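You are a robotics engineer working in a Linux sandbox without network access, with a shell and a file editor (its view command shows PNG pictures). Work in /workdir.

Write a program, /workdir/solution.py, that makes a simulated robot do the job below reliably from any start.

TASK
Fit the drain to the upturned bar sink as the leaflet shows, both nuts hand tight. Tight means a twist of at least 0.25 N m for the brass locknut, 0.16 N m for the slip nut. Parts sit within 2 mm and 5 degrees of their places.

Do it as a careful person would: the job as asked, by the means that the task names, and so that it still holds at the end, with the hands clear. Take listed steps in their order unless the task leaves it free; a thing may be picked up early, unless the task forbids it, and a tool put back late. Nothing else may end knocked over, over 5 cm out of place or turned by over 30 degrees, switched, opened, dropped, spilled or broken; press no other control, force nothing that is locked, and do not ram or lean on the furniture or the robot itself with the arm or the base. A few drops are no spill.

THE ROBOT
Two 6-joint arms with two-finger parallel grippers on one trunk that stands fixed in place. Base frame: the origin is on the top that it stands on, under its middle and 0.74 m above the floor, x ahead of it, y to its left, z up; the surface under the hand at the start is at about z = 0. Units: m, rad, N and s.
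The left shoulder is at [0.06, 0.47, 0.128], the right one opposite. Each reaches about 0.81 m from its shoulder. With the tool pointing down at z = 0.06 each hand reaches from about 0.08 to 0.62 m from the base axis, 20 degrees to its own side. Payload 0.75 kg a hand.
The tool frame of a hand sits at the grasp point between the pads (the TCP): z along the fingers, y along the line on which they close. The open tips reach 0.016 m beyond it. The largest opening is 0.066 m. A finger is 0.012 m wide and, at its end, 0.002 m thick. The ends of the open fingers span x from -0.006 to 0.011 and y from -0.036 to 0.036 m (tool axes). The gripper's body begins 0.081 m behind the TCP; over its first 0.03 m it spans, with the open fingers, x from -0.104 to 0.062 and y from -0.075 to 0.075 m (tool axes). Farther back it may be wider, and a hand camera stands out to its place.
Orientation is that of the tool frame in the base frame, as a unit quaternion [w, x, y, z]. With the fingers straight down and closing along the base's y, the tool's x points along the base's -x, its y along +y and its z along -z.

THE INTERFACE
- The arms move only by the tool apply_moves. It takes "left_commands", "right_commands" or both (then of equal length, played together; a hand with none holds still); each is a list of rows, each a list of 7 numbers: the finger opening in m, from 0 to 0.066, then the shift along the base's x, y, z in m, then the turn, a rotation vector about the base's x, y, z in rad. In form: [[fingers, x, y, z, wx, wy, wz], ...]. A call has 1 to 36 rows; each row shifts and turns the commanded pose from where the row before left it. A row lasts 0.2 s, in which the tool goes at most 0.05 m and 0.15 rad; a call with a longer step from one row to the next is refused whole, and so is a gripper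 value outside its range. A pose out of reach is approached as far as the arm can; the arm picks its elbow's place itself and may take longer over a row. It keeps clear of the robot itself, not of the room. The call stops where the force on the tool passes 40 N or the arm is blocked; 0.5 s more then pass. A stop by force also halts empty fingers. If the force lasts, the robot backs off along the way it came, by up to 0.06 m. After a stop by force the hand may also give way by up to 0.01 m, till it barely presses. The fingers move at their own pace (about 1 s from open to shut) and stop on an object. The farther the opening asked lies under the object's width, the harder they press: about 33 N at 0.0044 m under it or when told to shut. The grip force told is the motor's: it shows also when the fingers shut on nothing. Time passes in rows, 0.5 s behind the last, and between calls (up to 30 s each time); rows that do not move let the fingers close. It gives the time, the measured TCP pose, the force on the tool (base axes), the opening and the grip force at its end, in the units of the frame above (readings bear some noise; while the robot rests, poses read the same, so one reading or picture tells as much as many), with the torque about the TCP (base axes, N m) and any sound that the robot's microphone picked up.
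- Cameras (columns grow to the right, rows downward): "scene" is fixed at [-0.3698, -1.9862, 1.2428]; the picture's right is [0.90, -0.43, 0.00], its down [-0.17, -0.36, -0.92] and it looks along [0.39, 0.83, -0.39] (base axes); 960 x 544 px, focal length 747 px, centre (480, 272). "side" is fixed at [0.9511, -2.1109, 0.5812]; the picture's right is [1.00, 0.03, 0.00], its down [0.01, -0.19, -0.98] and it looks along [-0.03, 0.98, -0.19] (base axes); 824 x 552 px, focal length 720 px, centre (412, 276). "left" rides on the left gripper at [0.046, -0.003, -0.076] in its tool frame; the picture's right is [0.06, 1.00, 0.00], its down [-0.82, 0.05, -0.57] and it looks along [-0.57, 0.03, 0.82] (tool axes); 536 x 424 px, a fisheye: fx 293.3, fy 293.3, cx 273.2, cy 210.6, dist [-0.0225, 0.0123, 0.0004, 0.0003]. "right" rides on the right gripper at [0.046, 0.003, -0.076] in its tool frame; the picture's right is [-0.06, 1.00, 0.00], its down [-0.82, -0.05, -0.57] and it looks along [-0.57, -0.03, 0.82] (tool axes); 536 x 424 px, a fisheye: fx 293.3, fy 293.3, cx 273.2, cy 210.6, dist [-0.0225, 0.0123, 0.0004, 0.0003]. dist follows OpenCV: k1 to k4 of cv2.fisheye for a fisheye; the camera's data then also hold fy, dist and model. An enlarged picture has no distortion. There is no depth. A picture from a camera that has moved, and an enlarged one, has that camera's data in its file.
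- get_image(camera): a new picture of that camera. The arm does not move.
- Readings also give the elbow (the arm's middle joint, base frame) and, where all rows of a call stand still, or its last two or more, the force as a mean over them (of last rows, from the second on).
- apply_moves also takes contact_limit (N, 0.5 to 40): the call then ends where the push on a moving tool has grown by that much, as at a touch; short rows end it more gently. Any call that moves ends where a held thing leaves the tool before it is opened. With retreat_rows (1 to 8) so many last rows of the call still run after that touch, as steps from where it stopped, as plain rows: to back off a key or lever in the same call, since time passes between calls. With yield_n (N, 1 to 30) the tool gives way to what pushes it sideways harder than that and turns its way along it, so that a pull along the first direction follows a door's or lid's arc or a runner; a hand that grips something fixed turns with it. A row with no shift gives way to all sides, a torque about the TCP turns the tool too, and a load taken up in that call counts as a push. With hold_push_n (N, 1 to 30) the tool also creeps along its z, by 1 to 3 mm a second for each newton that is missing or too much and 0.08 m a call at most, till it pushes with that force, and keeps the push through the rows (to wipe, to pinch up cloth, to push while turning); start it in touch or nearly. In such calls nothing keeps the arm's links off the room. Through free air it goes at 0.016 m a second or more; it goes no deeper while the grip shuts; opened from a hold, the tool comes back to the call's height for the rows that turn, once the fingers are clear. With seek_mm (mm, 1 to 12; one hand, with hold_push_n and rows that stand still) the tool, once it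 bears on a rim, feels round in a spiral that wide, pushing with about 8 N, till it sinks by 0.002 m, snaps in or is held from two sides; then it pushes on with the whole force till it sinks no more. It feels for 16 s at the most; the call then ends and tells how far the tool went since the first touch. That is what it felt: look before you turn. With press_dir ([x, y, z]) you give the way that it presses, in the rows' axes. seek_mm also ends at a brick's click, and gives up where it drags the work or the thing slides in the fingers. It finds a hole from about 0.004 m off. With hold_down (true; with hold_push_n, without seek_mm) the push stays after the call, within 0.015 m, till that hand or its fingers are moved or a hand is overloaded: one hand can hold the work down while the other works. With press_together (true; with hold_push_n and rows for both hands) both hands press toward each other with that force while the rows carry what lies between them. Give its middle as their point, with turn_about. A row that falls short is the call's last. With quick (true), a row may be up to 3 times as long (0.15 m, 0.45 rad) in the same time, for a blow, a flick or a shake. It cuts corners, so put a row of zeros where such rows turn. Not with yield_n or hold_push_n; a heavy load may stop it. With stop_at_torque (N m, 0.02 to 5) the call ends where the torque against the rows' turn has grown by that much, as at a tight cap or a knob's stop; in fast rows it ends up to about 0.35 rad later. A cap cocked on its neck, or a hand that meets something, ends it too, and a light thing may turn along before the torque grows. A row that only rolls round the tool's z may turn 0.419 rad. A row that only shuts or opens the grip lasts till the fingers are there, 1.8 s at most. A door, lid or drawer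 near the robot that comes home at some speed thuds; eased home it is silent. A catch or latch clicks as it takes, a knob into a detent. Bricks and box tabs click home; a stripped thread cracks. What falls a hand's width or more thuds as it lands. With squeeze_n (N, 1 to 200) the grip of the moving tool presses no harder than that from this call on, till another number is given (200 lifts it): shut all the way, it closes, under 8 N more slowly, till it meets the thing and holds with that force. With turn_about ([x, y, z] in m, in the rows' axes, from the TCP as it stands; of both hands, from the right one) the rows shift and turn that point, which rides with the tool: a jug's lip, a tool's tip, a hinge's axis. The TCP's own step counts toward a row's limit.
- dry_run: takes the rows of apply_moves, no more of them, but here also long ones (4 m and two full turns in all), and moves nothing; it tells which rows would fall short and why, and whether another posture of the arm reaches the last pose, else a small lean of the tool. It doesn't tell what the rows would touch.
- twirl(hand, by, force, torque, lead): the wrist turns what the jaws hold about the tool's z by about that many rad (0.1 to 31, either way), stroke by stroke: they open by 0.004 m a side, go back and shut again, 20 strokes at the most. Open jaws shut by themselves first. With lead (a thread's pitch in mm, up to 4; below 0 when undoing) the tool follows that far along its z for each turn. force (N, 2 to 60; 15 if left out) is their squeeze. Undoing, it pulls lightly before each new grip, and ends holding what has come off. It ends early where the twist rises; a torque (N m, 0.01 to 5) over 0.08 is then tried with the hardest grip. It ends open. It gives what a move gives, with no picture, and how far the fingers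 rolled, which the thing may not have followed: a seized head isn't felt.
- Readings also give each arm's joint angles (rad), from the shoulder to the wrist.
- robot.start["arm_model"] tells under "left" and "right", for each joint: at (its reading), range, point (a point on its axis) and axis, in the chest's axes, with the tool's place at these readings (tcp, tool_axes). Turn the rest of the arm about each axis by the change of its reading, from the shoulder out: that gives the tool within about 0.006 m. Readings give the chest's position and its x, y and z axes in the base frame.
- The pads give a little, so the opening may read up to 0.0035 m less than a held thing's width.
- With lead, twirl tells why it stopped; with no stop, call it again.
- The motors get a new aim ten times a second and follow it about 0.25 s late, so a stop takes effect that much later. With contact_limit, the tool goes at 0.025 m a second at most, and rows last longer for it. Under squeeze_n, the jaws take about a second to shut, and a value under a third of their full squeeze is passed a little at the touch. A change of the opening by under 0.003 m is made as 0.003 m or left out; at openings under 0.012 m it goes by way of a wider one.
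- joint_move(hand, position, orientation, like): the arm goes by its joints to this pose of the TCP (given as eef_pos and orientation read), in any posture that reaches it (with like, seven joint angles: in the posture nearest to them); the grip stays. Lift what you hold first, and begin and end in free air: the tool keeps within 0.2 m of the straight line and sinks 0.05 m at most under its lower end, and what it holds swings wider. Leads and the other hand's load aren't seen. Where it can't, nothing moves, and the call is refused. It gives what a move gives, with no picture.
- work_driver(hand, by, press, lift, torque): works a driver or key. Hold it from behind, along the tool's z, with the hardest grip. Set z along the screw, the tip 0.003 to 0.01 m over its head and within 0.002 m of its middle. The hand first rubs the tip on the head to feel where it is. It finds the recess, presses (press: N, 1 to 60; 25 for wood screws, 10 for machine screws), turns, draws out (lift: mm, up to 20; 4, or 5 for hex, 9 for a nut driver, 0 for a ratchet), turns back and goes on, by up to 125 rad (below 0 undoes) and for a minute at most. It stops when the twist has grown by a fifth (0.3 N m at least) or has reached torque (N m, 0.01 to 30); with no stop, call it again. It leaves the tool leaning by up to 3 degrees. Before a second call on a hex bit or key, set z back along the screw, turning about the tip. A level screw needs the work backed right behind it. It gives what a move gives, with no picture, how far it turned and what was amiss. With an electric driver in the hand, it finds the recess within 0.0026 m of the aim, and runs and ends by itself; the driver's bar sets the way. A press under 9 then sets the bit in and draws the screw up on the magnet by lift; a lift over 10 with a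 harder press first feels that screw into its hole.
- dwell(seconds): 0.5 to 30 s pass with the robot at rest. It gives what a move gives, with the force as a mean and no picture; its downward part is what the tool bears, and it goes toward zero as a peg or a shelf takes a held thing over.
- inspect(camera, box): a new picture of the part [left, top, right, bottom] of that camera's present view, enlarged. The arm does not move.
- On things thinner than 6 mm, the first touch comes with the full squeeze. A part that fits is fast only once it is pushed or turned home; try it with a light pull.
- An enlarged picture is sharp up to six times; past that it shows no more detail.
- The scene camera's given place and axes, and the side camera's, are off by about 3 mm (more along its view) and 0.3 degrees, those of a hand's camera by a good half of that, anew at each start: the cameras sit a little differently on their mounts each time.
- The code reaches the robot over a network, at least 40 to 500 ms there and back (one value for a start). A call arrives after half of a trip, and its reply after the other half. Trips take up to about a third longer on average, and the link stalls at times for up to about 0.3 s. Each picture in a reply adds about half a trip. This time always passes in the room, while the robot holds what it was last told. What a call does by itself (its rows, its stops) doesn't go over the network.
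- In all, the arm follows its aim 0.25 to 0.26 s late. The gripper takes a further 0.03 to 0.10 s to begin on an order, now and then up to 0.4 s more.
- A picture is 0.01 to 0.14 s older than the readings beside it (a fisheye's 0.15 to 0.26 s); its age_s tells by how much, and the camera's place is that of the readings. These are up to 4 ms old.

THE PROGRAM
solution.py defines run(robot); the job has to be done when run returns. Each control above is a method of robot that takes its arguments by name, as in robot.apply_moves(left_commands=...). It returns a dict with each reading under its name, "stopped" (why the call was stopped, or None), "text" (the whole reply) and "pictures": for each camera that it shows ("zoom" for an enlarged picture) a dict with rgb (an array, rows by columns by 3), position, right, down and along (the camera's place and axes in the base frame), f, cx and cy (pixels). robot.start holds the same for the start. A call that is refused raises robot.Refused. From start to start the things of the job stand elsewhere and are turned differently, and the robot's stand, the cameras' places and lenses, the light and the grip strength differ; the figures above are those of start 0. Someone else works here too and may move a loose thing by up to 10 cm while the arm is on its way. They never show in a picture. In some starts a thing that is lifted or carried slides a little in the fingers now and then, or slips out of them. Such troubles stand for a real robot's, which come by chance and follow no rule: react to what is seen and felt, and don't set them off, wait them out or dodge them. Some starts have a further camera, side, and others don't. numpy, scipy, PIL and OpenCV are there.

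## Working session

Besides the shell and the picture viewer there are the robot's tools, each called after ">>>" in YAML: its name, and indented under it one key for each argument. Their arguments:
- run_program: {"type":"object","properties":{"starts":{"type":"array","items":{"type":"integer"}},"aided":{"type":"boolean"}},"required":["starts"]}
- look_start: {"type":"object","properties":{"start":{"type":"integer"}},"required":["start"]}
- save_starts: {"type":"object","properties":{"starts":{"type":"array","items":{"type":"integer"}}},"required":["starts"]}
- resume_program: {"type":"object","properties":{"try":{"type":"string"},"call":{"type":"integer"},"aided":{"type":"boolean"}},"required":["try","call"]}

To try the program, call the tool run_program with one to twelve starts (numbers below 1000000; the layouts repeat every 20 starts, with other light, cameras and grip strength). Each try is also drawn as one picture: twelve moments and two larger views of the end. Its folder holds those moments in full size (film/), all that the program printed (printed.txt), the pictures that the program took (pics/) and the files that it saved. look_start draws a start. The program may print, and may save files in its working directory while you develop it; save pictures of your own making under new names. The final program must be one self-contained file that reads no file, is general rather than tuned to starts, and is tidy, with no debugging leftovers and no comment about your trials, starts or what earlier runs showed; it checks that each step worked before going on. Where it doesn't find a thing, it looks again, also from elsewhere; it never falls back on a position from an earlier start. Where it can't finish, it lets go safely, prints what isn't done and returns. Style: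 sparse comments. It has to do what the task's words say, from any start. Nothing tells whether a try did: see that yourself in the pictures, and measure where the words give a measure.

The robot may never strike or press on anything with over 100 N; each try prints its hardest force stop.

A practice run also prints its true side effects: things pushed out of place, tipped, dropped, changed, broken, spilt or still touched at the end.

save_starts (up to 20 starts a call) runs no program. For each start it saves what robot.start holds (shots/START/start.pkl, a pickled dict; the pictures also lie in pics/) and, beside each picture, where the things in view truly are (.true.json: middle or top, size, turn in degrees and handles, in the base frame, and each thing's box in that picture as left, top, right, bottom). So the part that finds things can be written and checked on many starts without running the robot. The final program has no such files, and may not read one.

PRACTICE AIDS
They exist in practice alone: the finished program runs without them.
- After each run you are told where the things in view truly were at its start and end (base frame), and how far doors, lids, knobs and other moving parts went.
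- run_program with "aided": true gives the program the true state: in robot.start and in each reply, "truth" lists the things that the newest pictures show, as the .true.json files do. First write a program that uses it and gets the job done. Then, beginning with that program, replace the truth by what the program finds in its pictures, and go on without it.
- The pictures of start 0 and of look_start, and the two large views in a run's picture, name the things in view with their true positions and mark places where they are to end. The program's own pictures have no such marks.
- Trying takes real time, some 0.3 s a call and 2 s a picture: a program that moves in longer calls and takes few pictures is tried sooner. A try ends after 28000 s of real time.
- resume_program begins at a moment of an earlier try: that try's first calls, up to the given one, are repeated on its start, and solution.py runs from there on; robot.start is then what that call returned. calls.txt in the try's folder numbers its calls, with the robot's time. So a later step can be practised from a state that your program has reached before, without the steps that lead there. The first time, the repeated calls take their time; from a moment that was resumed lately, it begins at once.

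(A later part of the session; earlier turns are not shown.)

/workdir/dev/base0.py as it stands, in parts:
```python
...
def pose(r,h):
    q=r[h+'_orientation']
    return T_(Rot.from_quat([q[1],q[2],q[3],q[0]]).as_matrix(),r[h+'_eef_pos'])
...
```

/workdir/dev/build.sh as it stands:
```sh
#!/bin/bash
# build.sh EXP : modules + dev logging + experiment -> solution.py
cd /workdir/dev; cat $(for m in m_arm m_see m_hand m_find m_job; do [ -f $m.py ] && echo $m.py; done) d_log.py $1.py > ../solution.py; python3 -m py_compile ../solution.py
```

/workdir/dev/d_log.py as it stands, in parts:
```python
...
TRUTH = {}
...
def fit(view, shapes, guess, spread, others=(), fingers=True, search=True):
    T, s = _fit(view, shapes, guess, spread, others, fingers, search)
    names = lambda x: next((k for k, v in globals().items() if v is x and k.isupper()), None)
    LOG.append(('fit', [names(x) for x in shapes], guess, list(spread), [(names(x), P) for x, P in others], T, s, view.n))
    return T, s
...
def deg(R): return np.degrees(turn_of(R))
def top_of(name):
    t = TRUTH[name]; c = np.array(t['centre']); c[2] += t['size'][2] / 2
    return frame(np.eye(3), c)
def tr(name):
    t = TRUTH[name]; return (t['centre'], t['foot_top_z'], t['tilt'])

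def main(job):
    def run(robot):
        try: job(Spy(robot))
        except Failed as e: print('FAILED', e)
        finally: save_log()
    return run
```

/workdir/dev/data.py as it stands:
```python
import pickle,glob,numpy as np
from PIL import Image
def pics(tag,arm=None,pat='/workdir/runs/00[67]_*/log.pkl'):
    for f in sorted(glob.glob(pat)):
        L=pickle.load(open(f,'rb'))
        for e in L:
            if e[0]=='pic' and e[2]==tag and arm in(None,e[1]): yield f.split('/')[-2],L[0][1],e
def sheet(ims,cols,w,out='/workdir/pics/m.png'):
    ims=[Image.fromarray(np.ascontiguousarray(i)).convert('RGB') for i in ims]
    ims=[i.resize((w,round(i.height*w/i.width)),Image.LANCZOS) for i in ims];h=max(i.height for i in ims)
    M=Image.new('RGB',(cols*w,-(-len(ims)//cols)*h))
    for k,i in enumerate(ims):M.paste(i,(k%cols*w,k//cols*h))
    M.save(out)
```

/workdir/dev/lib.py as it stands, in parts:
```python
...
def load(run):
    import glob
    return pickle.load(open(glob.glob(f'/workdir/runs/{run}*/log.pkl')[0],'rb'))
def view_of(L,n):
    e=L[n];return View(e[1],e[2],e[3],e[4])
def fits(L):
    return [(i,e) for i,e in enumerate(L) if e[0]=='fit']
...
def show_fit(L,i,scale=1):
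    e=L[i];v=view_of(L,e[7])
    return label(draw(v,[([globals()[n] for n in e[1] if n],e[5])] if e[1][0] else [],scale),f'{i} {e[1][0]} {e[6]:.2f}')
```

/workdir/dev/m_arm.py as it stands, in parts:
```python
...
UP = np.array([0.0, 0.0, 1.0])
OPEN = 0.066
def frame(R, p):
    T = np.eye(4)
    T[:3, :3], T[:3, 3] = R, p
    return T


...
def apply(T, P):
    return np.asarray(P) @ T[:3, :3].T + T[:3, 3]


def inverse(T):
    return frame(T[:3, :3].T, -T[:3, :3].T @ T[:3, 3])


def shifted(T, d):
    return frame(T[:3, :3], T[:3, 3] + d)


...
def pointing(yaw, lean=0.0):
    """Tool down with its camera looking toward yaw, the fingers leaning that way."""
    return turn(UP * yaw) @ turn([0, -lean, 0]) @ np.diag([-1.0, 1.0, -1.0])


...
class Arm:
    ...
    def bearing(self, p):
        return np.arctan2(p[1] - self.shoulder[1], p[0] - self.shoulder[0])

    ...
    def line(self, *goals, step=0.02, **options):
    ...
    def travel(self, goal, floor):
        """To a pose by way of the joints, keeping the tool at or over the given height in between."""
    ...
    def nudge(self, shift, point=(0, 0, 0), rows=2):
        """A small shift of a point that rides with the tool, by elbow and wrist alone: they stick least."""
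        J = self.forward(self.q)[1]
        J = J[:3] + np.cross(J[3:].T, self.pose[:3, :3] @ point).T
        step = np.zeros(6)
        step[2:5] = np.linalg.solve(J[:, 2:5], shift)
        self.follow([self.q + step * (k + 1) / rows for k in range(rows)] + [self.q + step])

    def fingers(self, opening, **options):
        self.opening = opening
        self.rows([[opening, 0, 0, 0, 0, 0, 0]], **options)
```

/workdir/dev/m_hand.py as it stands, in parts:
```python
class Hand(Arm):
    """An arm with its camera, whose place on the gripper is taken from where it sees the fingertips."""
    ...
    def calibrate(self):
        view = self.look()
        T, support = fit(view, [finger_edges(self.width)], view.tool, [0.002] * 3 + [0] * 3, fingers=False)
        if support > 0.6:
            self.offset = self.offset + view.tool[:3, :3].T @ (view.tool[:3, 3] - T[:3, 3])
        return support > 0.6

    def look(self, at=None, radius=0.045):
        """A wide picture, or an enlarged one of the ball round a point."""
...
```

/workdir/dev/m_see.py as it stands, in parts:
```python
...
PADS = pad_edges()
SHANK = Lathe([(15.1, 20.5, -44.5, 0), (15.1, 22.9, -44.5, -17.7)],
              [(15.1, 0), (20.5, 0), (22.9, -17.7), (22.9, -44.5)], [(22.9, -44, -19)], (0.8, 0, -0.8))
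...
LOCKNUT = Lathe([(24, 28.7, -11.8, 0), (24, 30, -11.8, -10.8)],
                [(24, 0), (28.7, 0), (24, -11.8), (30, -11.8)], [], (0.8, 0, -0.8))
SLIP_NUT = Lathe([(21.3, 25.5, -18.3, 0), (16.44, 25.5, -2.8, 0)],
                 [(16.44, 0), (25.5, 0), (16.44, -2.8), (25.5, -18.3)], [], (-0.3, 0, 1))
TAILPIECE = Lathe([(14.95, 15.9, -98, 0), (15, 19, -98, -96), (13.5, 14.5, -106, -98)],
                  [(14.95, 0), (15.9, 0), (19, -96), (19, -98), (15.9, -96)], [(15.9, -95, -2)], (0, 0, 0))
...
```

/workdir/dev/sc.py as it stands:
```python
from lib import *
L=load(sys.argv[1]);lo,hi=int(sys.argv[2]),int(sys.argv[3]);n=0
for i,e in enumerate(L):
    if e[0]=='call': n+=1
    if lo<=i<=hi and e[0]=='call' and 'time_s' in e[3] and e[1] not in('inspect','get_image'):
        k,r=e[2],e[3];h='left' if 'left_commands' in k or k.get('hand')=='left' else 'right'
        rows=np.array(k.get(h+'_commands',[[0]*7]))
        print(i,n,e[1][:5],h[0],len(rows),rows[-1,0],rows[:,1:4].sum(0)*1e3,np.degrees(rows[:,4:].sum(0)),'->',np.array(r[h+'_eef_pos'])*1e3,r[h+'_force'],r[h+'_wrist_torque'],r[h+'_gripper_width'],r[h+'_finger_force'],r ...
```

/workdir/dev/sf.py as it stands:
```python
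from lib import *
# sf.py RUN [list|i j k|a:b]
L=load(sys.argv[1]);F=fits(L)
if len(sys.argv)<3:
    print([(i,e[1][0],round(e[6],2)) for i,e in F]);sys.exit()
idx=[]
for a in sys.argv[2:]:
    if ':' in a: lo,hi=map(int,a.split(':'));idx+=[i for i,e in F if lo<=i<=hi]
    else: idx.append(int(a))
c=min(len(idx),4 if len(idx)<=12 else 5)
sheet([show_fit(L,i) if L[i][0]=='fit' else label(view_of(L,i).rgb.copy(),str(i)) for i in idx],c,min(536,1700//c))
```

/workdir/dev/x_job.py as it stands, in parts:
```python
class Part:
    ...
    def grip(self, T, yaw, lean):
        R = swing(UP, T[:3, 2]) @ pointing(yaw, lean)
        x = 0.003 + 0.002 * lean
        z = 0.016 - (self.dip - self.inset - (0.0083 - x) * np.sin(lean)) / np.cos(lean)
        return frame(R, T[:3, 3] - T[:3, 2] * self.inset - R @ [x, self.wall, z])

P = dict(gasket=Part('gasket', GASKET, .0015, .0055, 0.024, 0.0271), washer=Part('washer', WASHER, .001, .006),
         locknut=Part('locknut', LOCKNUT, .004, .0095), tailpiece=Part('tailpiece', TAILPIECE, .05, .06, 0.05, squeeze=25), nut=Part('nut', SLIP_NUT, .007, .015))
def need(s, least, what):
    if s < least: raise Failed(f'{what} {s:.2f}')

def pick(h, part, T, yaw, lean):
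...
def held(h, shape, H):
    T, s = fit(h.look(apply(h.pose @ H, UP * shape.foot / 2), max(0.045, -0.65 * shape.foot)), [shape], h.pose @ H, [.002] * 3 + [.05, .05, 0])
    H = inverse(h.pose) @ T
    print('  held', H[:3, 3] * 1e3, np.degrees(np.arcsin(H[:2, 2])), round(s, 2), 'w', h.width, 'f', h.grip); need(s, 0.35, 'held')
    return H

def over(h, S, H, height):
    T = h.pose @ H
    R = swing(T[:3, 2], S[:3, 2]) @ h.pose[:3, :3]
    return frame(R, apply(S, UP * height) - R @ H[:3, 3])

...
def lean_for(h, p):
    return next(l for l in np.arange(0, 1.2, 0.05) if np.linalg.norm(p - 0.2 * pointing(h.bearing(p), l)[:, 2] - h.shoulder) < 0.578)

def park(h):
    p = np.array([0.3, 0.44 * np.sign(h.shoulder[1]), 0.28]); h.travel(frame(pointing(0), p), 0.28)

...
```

```bash
cd /workdir/dev
cat x_job.py > e15.py; cat >> e15.py <<'EOF'

def pair(h, U, H):
    v = h.look(apply(h.pose @ H, [0, 0, -0.025]), 0.05)
    T, s = fit(v, [SLIP_NUT], h.pose @ H, [.001] * 3 + [.02, .02, 0], [(TAILPIECE, U)])
    U, s2 = fit(v, [TAILPIECE], U, [.002] * 3 + [.015, .015, 0], [(SLIP_NUT, T)])
    H = inverse(h.pose) @ T; E = inverse(U) @ T
    print('  rel', E[:3, 3] * 1e3, np.degrees(E[:2, 2]), round(s, 2), round(s2, 2), 'H', H[:3, 3] * 1e3, 'U', U[:3, 3] * 1e3, h.force, (np.array(TRUTH['nut']['centre']) - TRUTH['tailpiece']['centre']) * 1e3, TRUTH['tailpiece']['tilt'])
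    need(s, 0.3, 'part'); need(s2, 0.3, 'tube')
    return U, H, E

def job(robot):
    R = Hand(robot, 'right'); L = Hand(robot, 'left')
    R.look(); S = top_of('sink'); U = shifted(S, UP * 0.1)
    R.line(shifted(R.pose, UP * 0.03)); park(R); R.calibrate(); R.look()
    lean = lean_for(R, S[:3, 3] + UP * 0.13); print('lean', np.degrees(lean))
    part = P['nut']; T = top_of('nut')
    H = pick(R, part, T, R.bearing(T[:3, 3]) - 0.3, lean)
    G = frame(pointing(R.bearing(S[:3, 3]), lean), [0, 0, 0]); G[:3, 3] = U[:3, 3] + UP * 0.045 - G[:3, :3] @ H[:3, 3]
    R.travel(G, G[2, 3]); H = held(R, SLIP_NUT, H)
    U, s = fit(R.look(), [TAILPIECE], U, [.006] * 3 + [.04, .04, 0], [(SLIP_NUT, R.pose @ H)]); print('  tube', U[:3, 3] * 1e3, deg(U[:3, :3]), round(s, 2))
    for z in (0.035, 0.025, 0.018, 0.011, 0.006):
        R.line(over(R, U, H, z), step=0.003); U, H, E = pair(R, U, H)
        for _ in range(3):
            if z > 0.03 or np.hypot(*E[:2, 3]) < (0.0004 if z < 0.007 else 0.0015): break
            need(0.005, np.hypot(*E[:2, 3]), 'far')
            R.nudge(-U[:3, :2] @ E[:2, 3], H[:3, 3]); print('   nudge', end=''); U, H, E = pair(R, U, H)
    for z in (0.003, 0.0, -0.003, -0.008):
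        R.line(over(R, U, H, z), step=0.002); U, H, E = pair(R, U, H)
    R.fingers(OPEN); R.look(); print(tr('nut'), tr('tailpiece'))
    R.line(shifted(R.pose, UP * 0.03 - R.pose[:3, 2] * 0.03)); R.look(); park(R); print(tr('nut'), tr('tailpiece'))
run = main(job)
EOF
./build.sh e15;  tail -1 ../runs/027_start4/calls.txt
```

```text
291 257.0 s get_image
```

>>> resume_program:
  try: "027_start4"
  call: 291
  aided: true

```text
start 4: the program ran to its end; ended at 312 s after 56 calls; force stops 0; side effects: none; picture: runs/028_start4/film.png
truly, at the start (base frame, m): drain gasket middle [0.172, -0.156, 0.023], turned -92.0 degrees; friction washer middle [0.169, -0.252, 0.022], turned -92.0 degrees; flanged tailpiece middle [0.344, -0.21, 0.058], turned -92.0 degrees; brass locknut middle [0.25, -0.193, 0.019], turned -102.0 degrees; slip nut middle [0.325, -0.282, 0.022], turned -61.0 degrees; drain parts board middle [0.254, -0.207, 0.01], turned -92.0 degrees; sink drain leaflet middle [0.505, -0.14, 0.133], turned -91.0 degrees
truly, at the end (base frame, m): drain gasket middle [0.251, 0.04, 0.107], turned -158.0 degrees; friction washer middle [0.251, 0.041, 0.111], turned -159.0 degrees; flanged tailpiece middle [0.252, 0.04, 0.197], turned -66.0 degrees; brass locknut middle [0.252, 0.04, 0.119], turned -57.0 degrees; slip nut middle [0.252, 0.04, 0.158], turned -5.0 degrees; drain parts board middle [0.252, -0.208, 0.01], turned -92.0 degrees; sink drain leaflet middle [0.505, -0.14, 0.133], turned -91.0 degrees
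lean 22.918311805232932
  aim [  3.2   2.6 -56.4] [0.8 0.9 0. ] 0.76
  aim [  1.1   0.4 -34.2] [-0.1  0.6 -0. ] 0.78
  aim [  0.2  -0.7 -21.5] [ 0.  -0.   0.4] 0.76
  down 5 [0.4 0.8 0.6] [ 1.  -0.1  5. ]
  held [-1.5 -0.2  0.2] [-22.   0.] 0.64 w 0.0497 f 10.0
  held [-2.5  0.   0.4] [-22.4  -0. ] 0.69 w 0.0492 f 9.3
  tube [253.8  38.3 252.5] [ 0.1  1.2 -0. ] 0.66
  rel [-0.9  1.2 31.7] [-0.3 -0.2] 0.72 0.67 H [-1.9 -0.6  0.2] U [253.8  37.3 252.4] [ 6.9 16.7  7.5] [ 0.  1. 76.] 0
  rel [-1. -1. 25.] [0.3 0.2] 0.68 0.66 H [-1.7 -0.6 -0. ] U [254.1  37.5 252.5] [ 5.2 15.4  6.8] [ 0. -1. 69.] 0
  rel [ 1.2 -1.6 17.5] [-0.1 -0.1] 0.67 0.63 H [-1.8 -0.1  0.1] U [254.   38.  252.6] [ 1.7  5.1 -0.7] [ 2. -1. 62.] 0
   nudge  rel [ 0.3 -0.4 18.2] [ 0.1 -0.6] 0.65 0.61 H [-1.7 -0.5 -0.2] U [254.   37.8 252.6] [3.7 9.7 2.4] [ 1.  0. 62.] 0
  rel [ 0.3 -0.5 10.6] [0.  0.1] 0.65 0.7 H [-1.9 -0.2  0.1] U [254.1  38.2 252.7] [ 5.3 11.2  4.4] [ 1.  0. 55.] 0
  rel [0.4 0.3 7.7] [-0.1 -0.2] 0.67 0.67 H [-1.6 -0.5  0.4] U [254.1  37.9 252.1] [ 7.  16.3  7.1] [ 1.  0. 51.] 0
   nudge  rel [-1.5 -0.2  5.8] [0.  0.1] 0.64 0.74 H [-1.8 -0.2 -0.1] U [254.1  38.2 252.7] [ 6.9 13.3  5.1] [-1.  0. 50.] 0
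   nudge  rel [-0.2  0.1  6.6] [-0.4 -0.4] 0.68 0.74 H [-1.8 -0.7  0.3] U [254.5  38.3 252.5] [ 4.1 11.8  3. ] [ 0.  1. 51.] 0
  rel [-0.4 -0.2  6. ] [ 0.  -0.3] 0.67 0.76 H [-1.9 -0.5  0. ] U [254.5  38.3 252.6] [0.1 2.2 3.7] [ 0.  0. 50.] 0
  rel [ 0.4 -0.3  1.6] [0.1 0.2] 0.59 0.73 H [-1.9 -0.4  0.3] U [254.4  38.4 251.7] [2.  4.  5.5] [ 1.  0. 45.] 0
  rel [ 0.8  0.  -7.4] [-0.5  1.5] 0.63 0.74 H [-2.  -0.4  0.1] U [255.3  38.1 252.7] [ 6.6 15.9  5.9] [ 1.  0. 37.] 1
  rel [ 0.5  0.5 -8.4] [ 0.1 -1.8] 0.45 0.66 H [-2.1 -0.5  0.8] U [254.8  38.5 252.6] [ 4.4 14.5  3.5] [ 1.  1. 36.] 0
([0.252, 0.04, 0.158], [0.148, 0.167], 0) ([0.252, 0.04, 0.197], [0.143, 0.251], 0)
([0.252, 0.04, 0.158], [0.148, 0.167], 0) ([0.252, 0.04, 0.197], [0.143, 0.251], 0)
```

```bash
cd /workdir/dev
cat x_job.py > e16.py; cat >> e16.py <<'EOF'

def look3(h, S, z):
    U = shifted(S, S[:3, 2] * 0.1); N = shifted(S, S[:3, 2] * z)
    v = h.look(apply(S, UP * -0.0), 0.085)
    S, s = fit(v, [PADS, SHANK], S, [.002] * 3 + [.015] * 3, [(TAILPIECE, U), (SLIP_NUT, N), (LOCKNUT, shifted(S, S[:3, 2] * -0.025))])
    N, s2 = fit(v, [SLIP_NUT], shifted(S, S[:3, 2] * z), [.001, .001, .002, .01, .01, 0], [(TAILPIECE, U)])
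    E = inverse(S) @ h.pose
    print('  tool in sink', E[:3, 3] * 1e3, np.degrees(E[:2, 2]), round(s, 2), 'nut', (inverse(S) @ N)[:3, 3] * 1e3, round(s2, 2), h.force, tr('tailpiece')[::2])
    return S

def job(robot):
    R = Hand(robot, 'right'); L = Hand(robot, 'left')
    L.calibrate()
    p = np.array([0.25, 0.1, 0.3]); L.travel(frame(pointing(L.bearing(p)), p), 0.3); L.look()
    S = top_of('sink'); c = S[:3, 3]; yaw = L.bearing(c)
    L.line(frame(pointing(yaw), c + UP * 0.13))
    U = shifted(S, UP * 0.1)
    S, s = fit(L.look(), [PADS, SHANK], S, [.008] * 3 + [.05] * 3, [(TAILPIECE, U), (SLIP_NUT, shifted(S, UP * 0.016))]); print(s)
    def goal(z): return S @ frame(pointing(yaw), [0, 0, z + 0.016])
    for z in (0.08, 0.05, 0.03, 0.02):
        L.line(goal(z), step=0.005); S = look3(L, S, 0.016)
    for z in np.arange(0.016, -0.016, -0.002):
        L.line(goal(z), step=0.002); S = look3(L, S, 0.016)
        if L.force[2] > 12: break
run = main(job)
EOF
./build.sh e16;  tail -1 ../runs/028_start4/calls.txt
```

```text
347 312.3 s apply_moves
```

>>> resume_program:
  try: "028_start4"
  call: 347
  aided: true

```text
start 4: the program ran to its end; ended at 332 s after 25 calls; force stops 0; side effects: sink tailpiece is still touched; picture: runs/029_start4/film.png
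truly, at the start (base frame, m): drain gasket middle [0.172, -0.156, 0.023], turned -92.0 degrees; friction washer middle [0.169, -0.252, 0.022], turned -92.0 degrees; flanged tailpiece middle [0.344, -0.21, 0.058], turned -92.0 degrees; brass locknut middle [0.25, -0.193, 0.019], turned -102.0 degrees; slip nut middle [0.325, -0.282, 0.022], turned -61.0 degrees; drain parts board middle [0.254, -0.207, 0.01], turned -92.0 degrees; sink drain leaflet middle [0.505, -0.14, 0.133], turned -91.0 degrees
truly, at the end (base frame, m): friction washer middle [0.251, 0.041, 0.111], turned -159.0 degrees; flanged tailpiece middle [0.252, 0.04, 0.197], turned -66.0 degrees; brass locknut middle [0.252, 0.04, 0.119], turned -57.0 degrees; slip nut middle [0.252, 0.04, 0.158], turned -3.0 degrees; upturned bar sink middle [0.252, 0.04, 0.076], turned -90.0 degrees; drain parts board middle [0.252, -0.208, 0.01], turned -92.0 degrees; sink drain leaflet middle [0.505, -0.14, 0.133], turned -91.0 degrees
0.9753334522247314
  tool in sink [ 0.5 -3.9 93.9] [-0.7 -0.3] 0.94 nut [ 0.1  0.1 14.9] 0.58 [  7.1 -15.6   6.8] ([0.252, 0.04, 0.197], 0)
  tool in sink [ 0.8 -0.1 65.4] [-0.3 -0.4] 0.98 nut [-0.   0.1 15.9] 0.58 [  6.9 -14.7   4.8] ([0.252, 0.04, 0.197], 0)
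  tool in sink [ 1.7 -0.1 47.5] [0. 0.] 0.99 nut [ 0.2  0.2 16.3] 0.55 [  6.4 -13.7   4.7] ([0.252, 0.04, 0.197], 0)
  tool in sink [ 2.   0.2 35.4] [-0.4  0.3] 0.95 nut [ 0.5 -0.6 16.2] 0.58 [  6.  -14.5   3.4] ([0.252, 0.04, 0.197], 0)
  tool in sink [-0.8 -0.3 32.3] [0.  0.2] 0.98 nut [ 0.7 -0.8 15.9] 0.55 [  5.7 -13.5   2.5] ([0.252, 0.04, 0.197], 0)
  tool in sink [-1.2  0.5 29.2] [-0.  -0.2] 0.97 nut [ 0.6 -0.8 15.9] 0.6 [  6.1 -13.4   2.9] ([0.252, 0.04, 0.197], 0)
  tool in sink [ 0.2  0.7 30. ] [ 0.4 -0.3] 0.97 nut [ 0.7 -0.7 16.6] 0.55 [-4.4 11.6 -4.4] ([0.252, 0.04, 0.197], 0)
  tool in sink [-0.5 -0.1 27. ] [-0.2  0.1] 0.97 nut [ 0.8 -0.8 16.2] 0.59 [-3.9  8.9 -2.8] ([0.252, 0.04, 0.197], 0)
  tool in sink [-0.2 -0.8 27.1] [-0.1 -0.1] 0.98 nut [ 0.7 -0.8 16.3] 0.55 [ 0.3 -2.2 12.7] ([0.252, 0.04, 0.197], 0)
```

```bash
cd /workdir/dev; python3 sf.py 029; python3 sc.py 029 20 70;  python3 - <<'EOF'
from lib import *
L=load('029');F=fits(L)
ims=[show_fit(L,F[-2][0]),show_fit(L,F[-1][0]),view_of(L,F[-1][1][7]).rgb]
import glob
print(glob.glob('/workdir/runs/029*/film/*'))
sheet(ims,3,536)
EOF
```

```text
[(7, None, 0.98), (14, 'PADS', 0.98), (18, 'PADS', 0.94), (19, 'SLIP_NUT', 0.58), (23, 'PADS', 0.98), (24, 'SLIP_NUT', 0.58), (28, 'PADS', 0.99), (29, 'SLIP_NUT', 0.55), (33, 'PADS', 0.95), (34, 'SLIP_NUT', 0.58), (38, 'PADS', 0.98), (39, 'SLIP_NUT', 0.55), (43, 'PADS', 0.97), (44, 'SLIP_NUT', 0.6), (48, 'PADS', 0.97), (49, 'SLIP_NUT', 0.55), (53, 'PADS', 0.97), (54, 'SLIP_NUT', 0.59), (58, 'PADS', 0.98), (59, 'SLIP_NUT', 0.55)]
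20 8 apply l 6 0.066 [  1.21   2.72 -28.09] [ 0.27 -0.91  0.02] -> [252.1  34.6 215.6] [6.9, -14.7, 4.8] [0.12, 0.15, 0.04] 0.066 0.1  
25 10 apply l 4 0.066 [  0.    -0.73 -19.32] [ 0.3  -0.32  0.3 ] -> [252.8  34.8 197.9] [6.4, -13.7, 4.7] [0.14, 0.13, -0.02] 0.066 0.0  
30 12 apply l 3 0.066 [ -1.22  -0.12 -11.52] [-0.03  0.02  0.22] -> [252.3  35.5 185.3] [6.0, -14.5, 3.4] [0.15, 0.09, 0.0] 0.066 0.1  
35 14 apply l 2 0.066 [-1.74 -0.03 -3.51] [-0.35 -0.34 -0.57] -> [249.5  34.7 182.4] [5.7, -13.5, 2.5] [0.13, 0.15, -0.02] 0.066 0.0  
40 16 apply l 2 0.066 [ 2.05  0.56 -2.32] [-0.22  0.21  0.21] -> [249.5  35.7 179.3] [6.1, -13.4, 2.9] [0.21, 0.03, 0.04] 0.066 0.1  
45 18 apply l 1 0.066 [  2.91  -3.46 -13.96] [1.71 0.38 0.05] -> [251.   35.9 180.1] [-4.4, 11.6, -4.4] [-0.19, 0.01, -0.03] 0.066 0.1  
50 20 apply l 3 0.066 [-0.45 -1.51 -4.04] [0.09 0.41 0.02] -> [250.   34.9 176.8] [-3.9, 8.9, -2.8] [0.07, -0.07, 0.03] 0.066 0.1  
55 22 apply l 2 0.066 [ 0.52  1.57 -5.25] [ 0.36 -0.13 -0.02] -> [250.4  34.4 176.9] [0.3, -2.2, 12.7] [0.12, 0.02, 0.02] 0.066 0.1  
['/workdir/runs/029_start4/film/05_286s.png', '/workdir/runs/029_start4/film/03_271s.png', '/workdir/runs/029_start4/film/01_257s.png', '/workdir/runs/029_start4/film/10_332s.png', '/workdir/runs/029_start4/film/09_318s.png', '/workdir/runs/029_start4/film/00_257s.png', '/workdir/runs/029_start4/film/07_301s.png', '/workdir/runs/029_start4/film/06_301s.png', '/workdir/runs/029_start4/film/02_271s.png', '/workdir/runs/029_start4/film/04_286s.png', '/workdir/runs/029_start4/film/08_318s.png', '/workdir/runs/029_start4/film/11_332s.png']
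```

View /workdir/pics/m.png

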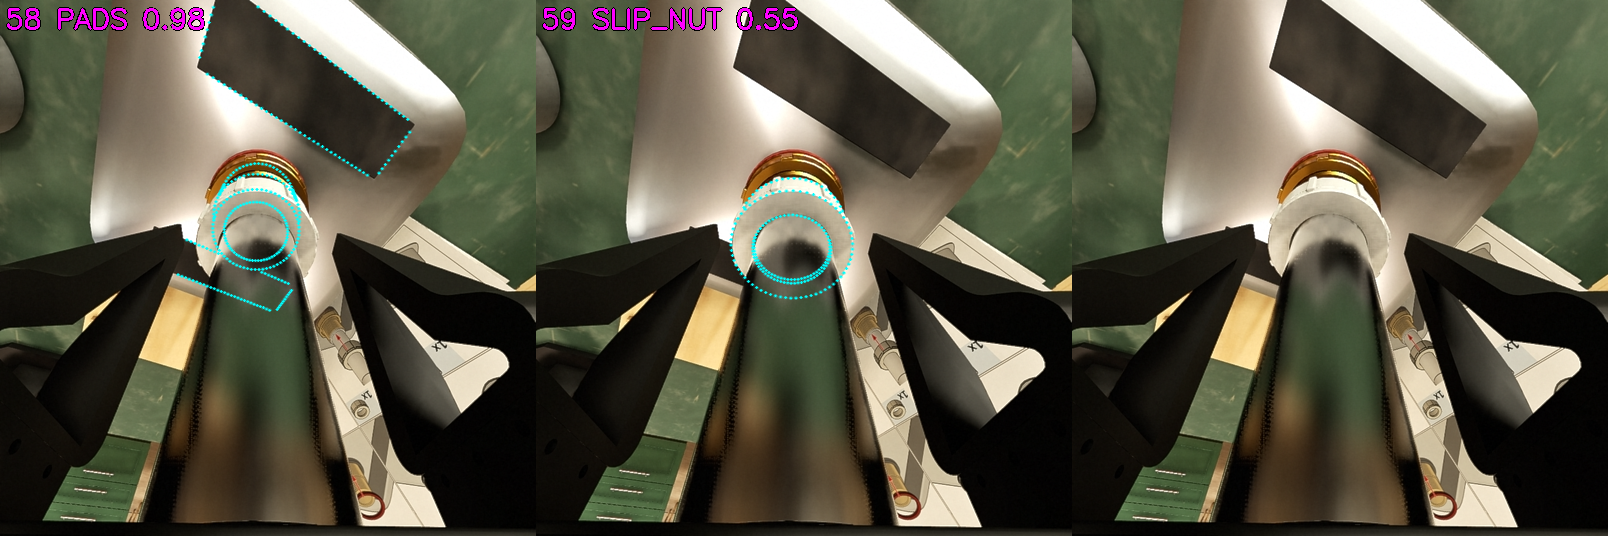

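```bash
cd /workdir/dev
cat x_job.py > e17.py; cat >> e17.py <<'EOF'

def look3(h, S, z, show=True):
    U = shifted(S, S[:3, 2] * 0.1); N = shifted(S, S[:3, 2] * z)
    v = h.look(apply(S, UP * -0.0), 0.085)
    S, s = fit(v, [PADS, SHANK], S, [.003] * 3 + [.02] * 3, [(TAILPIECE, U), (SLIP_NUT, N), (LOCKNUT, shifted(S, S[:3, 2] * -0.025))])
    N, s2 = fit(v, [SLIP_NUT], shifted(S, S[:3, 2] * z), [.001, .001, .002, .01, .01, 0], [(TAILPIECE, U)])
    E = inverse(S) @ h.pose
    if show: print('  grip in sink', apply(E, [0.004, 0, 0.010]) * 1e3, np.degrees(np.arcsin(E[2, :2])), round(s, 2), 'nut', (inverse(S) @ N)[:3, 3] * 1e3, round(s2, 2), 'S', S[:3, 3] * 1e3, h.force, TRUTH['tailpiece']['tilt'], TRUTH['nut']['yaw'], TRUTH['nut']['foot_top_z'][1], TRUTH['sink']['centre'][:2])
    return S, (inverse(S) @ N)[2, 3]

def job(robot):
    R = Hand(robot, 'right'); L = Hand(robot, 'left')
    L.calibrate()
    p = np.array([0.25, 0.1, 0.3]); L.travel(frame(pointing(L.bearing(p)), p), 0.3); L.look()
    S = top_of('sink'); c = S[:3, 3]; yaw = L.bearing(c); lean = np.radians(32); z = 0.016
    def goal(a, back=0.0):
        G = S @ P['nut'].grip(frame(np.eye(3), UP * z), yaw + a, lean); return shifted(G, -G[:3, 2] * back)
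    L.travel(goal(0, 0.08), 0.2)
    S, s = fit(L.look(), [PADS, SHANK], S, [.008] * 3 + [.05] * 3, [(TAILPIECE, shifted(S, UP * 0.1)), (SLIP_NUT, shifted(S, UP * 0.016))]); print(s)
    for back in (0.04, 0.015, 0.0):
        L.line(goal(0, back), step=0.005); S, z = look3(L, S, z)
    for a in (0.6, 1.2):
        L.line(*[goal(b) for b in np.arange(a - 0.5, a + 0.01, 0.1)]); S, z = look3(L, S, z)
    for k in range(3):
        L.line(goal(1.2)); L.fingers(0, squeeze_n=12)
        for a in (0.6, 0, -0.6, -1.2):
            L.line(*[goal(b) for b in np.arange(a + 0.5, a - 0.01, -0.1)]); S, z = look3(L, S, z); print('      ', L.width, L.reply['left_wrist_torque'])
        L.fingers(OPEN)
        for a in (0, 1.2):
            L.line(*[goal(b) for b in np.arange(a - 1.1, a + 0.01, 0.1)]); S, z = look3(L, S, z)
run = main(job)
EOF
./build.sh e17
```

```text
(no output)
```

>>> resume_program:
  try: "028_start4"
  call: 347
  aided: true

```text
start 4: the program ran to its end; ended at 403 s after 62 calls; force stops 0; side effects: none; picture: runs/030_start4/film.png
truly, at the start (base frame, m): drain gasket middle [0.172, -0.156, 0.023], turned -92.0 degrees; friction washer middle [0.169, -0.252, 0.022], turned -92.0 degrees; flanged tailpiece middle [0.344, -0.21, 0.058], turned -92.0 degrees; brass locknut middle [0.25, -0.193, 0.019], turned -102.0 degrees; slip nut middle [0.325, -0.282, 0.022], turned -61.0 degrees; drain parts board middle [0.254, -0.207, 0.01], turned -92.0 degrees; sink drain leaflet middle [0.505, -0.14, 0.133], turned -91.0 degrees
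truly, at the end (base frame, m): drain gasket middle [0.252, 0.049, 0.107], turned -158.0 degrees; friction washer middle [0.253, 0.05, 0.111], turned -159.0 degrees; flanged tailpiece middle [0.253, 0.048, 0.197], turned -66.0 degrees; brass locknut middle [0.253, 0.049, 0.119], turned -57.0 degrees; slip nut middle [0.253, 0.049, 0.155], turned -90.0 degrees; upturned bar sink middle [0.253, 0.049, 0.076], turned -91.0 degrees; drain parts board middle [0.252, -0.208, 0.01], turned -92.0 degrees; sink drain leaflet middle [0.505, -0.14, 0.133], turned -91.0 degrees
 -0.56, 0.1]
  grip in sink [-3.2 -0.2  9.2] [-29.6  -2.6] 0.85 nut [ 0.8 -0.1 15.7] 0.64 S [254.1  33.5 148.6] [-10.1   9.   -2.2] 0 -149.0 0.166 [0.252, 0.04]
       0.0492 [-0.36, -0.29, 0.15]
  grip in sink [ 0.3 -4.3 18.4] [-34.3  -0. ] 0.67 nut [ 0.1 -1.3 23.2] 0.39 S [254.3  36.  143.7] [ 4.7 -8.3  1. ] 0 -149.0 0.166 [0.252, 0.04]
  grip in sink [ 6.8 -1.6 26.7] [-36.4   0.6] 0.42 nut [ 0.3 -0.1 26.1] 0.2 S [250.1  38.4 135. ] [-0.8  9.9 -2.4] 0 -149.0 0.166 [0.252, 0.04]
  grip in sink [-3.4  1.1 18. ] [-32.3  -1.8] 0.41 nut [-0.8  0.4 26. ] 0.42 S [251.9  33.7 138.6] [  1.5 -14.9   0.6] 0 172.0 0.166 [0.252, 0.042]
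       0.0509 [-0.01, -0.08, 0.03]
  grip in sink [-2.1 -3.3 12.4] [-30.9  -0.5] 0.63 nut [-1.8 -0.1 24.7] 0.5 S [253.9  37.7 143.2] [-3.1 -0.2  0.4] 0 132.0 0.166 [0.252, 0.042]
       0.0497 [-0.13, -0.3, 0.02]
  grip in sink [-3.9 -2.4 11. ] [-29.3  -3.4] 0.66 nut [-0.5  0.7 24.2] 0.52 S [256.3  39.8 143.3] [-7.5  3.3 -0.6] 0 96.0 0.165 [0.252, 0.044]
       0.0494 [-0.22, -0.44, 0.15]
  grip in sink [-3.1  0.2  6.3] [-33.  -0.] 0.82 nut [ 0.3  0.1 15. ] 0.67 S [256.1  42.1 148.6] [-10.    7.8  -9.3] 0 60.0 0.165 [0.254, 0.047]
       0.049 [-0.13, -0.02, 0.14]
  grip in sink [ 1.  -4.6 23.9] [-35.    0.1] 0.71 nut [ 0.  -1.9 21.9] 0.41 S [256.4  44.4 144. ] [ 3.8 -5.6  0.2] 0 60.0 0.165 [0.254, 0.047]
  grip in sink [ 4.8  0.3 22.7] [-36.3  -1.2] 0.4 nut [-0.  -2.1 24.5] 0.26 S [252.7  45.1 136.9] [-0.7  9.5 -2.1] 0 61.0 0.165 [0.254, 0.047]
  grip in sink [ 0.9 -2.1 13.1] [-32.5  -1.4] 0.54 nut [-0.5 -0.4 22.7] 0.45 S [251.1  43.3 143. ] [  2.4 -19.4  -0.2] 0 22.0 0.165 [0.254, 0.048]
       0.0509 [0.19, -0.09, 0.15]
  grip in sink [-3.3 -0.9  6.2] [-33.3  -2.3] 0.78 nut [-1.7  0.4 15.5] 0.6 S [254.8  45.2 151.3] [-1.5 -2.  -2.4] 0 -21.0 0.165 [0.253, 0.049]
       0.0494 [-0.1, -0.44, 0.04]
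  grip in sink [-4.1  0.5  6.2] [-30.2  -1.8] 0.8 nut [-1.3 -0.1 14. ] 0.59 S [257.2  44.7 150.4] [-4.1  2.3 -4.6] 0 -55.0 0.165 [0.253, 0.049]
       0.0492 [-0.24, -0.38, 0.11]
  grip in sink [-1.5  1.7  7.3] [-30.   -3.1] 0.85 nut [ 0.5 -0.1 13.9] 0.65 S [255.   43.  148.3] [-10.8   8.7  -6.6] 0 -90.0 0.164 [0.253, 0.049]
       0.0492 [-0.4, -0.21, 0.18]
  grip in sink [ 0.  -5.3 18.7] [-34.5  -0.3] 0.67 nut [-0.  -1.6 21.2] 0.39 S [255.6  45.5 143.7] [ 4.5 -8.9  1. ] 0 -90.0 0.164 [0.253, 0.049]
  grip in sink [ 6.2  0.4 23.7] [-35.6  -1.1] 0.41 nut [ 0.3 -2.7 23.2] 0.3 S [252.8  45.8 136.4] [-0.8 10.2 -2.6] 0 -90.0 0.164 [0.253, 0.049]
```

```bash
cd /workdir/dev; head -12 ../runs/030_start4/printed.txt | cut -c1-220; python3 - <<'EOF'
from lib import *
L=load('030');F=[i for i,e in fits(L) if e[1][0]=='PADS']
sheet([show_fit(L,i) for i in F[1:13]],4,420)
EOF
```

```text
0.7979000806808472
  grip in sink [-11.1  16.8  42.1] [-32.1  -0.5] 0.88 nut [-1.1 -0.2 16.7] 0.54 S [253.6  35.6 152.4] [-0.3 -0.5  5. ] 0 -3.0 0.167 [0.252, 0.04]
  grip in sink [-1.3  7.5 21.8] [-32.2  -0. ] 0.85 nut [-1.2 -0.1 16.8] 0.5 S [253.1  36.4 151.4] [ 0.4 -0.2  4. ] 0 -3.0 0.167 [0.252, 0.04]
  grip in sink [0.2 0.6 8.5] [-31.8   0.2] 0.86 nut [-0.9 -0.2 16.7] 0.6 S [252.7  36.1 151.4] [-2.1  4.8  0.3] 0 -3.0 0.167 [0.252, 0.04]
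  grip in sink [4.3 0.5 8.5] [-34.5  -0.7] 0.76 nut [ 0.4 -0.  16.5] 0.59 S [248.5  35.8 151. ] [-2.   9.2 -2.3] 0 -3.0 0.167 [0.252, 0.04]
  grip in sink [1.8 1.8 9.2] [-34.4  -0.2] 0.84 nut [ 1.2  0.2 16.6] 0.61 S [246.3  34.9 149.4] [-1.2 10.4 -2.1] 0 -3.0 0.167 [0.252, 0.04]
  grip in sink [-1.3 -0.1  7.9] [-30.1  -0.3] 0.83 nut [ 0.3  0.3 16.3] 0.66 S [248.7  35.  151.5] [  1.6 -10.1   0.7] 0 -41.0 0.167 [0.252, 0.04]
       0.0499 [0.34, -0.13, 0.16]
  grip in sink [-2.8 -0.9  8.9] [-30.2  -1.1] 0.79 nut [-0.8  0.1 16.2] 0.55 S [253.4  35.7 151.4] [-1.9  8.1  0.5] 0 -79.0 0.167 [0.252, 0.04]
       0.0494 [0.13, -0.02, -0.05]
  grip in sink [-2.6 -1.6  8. ] [-30.5  -2.3] 0.75 nut [ 0.5  0.3 15.7] 0.59 S [254.6  35.5 150.7] [-6.3  8.7 -1.4] 0 -115.0 0.166 [0.252, 0.04]
       0.0492 [-0.2, -0.56, 0.1]
```

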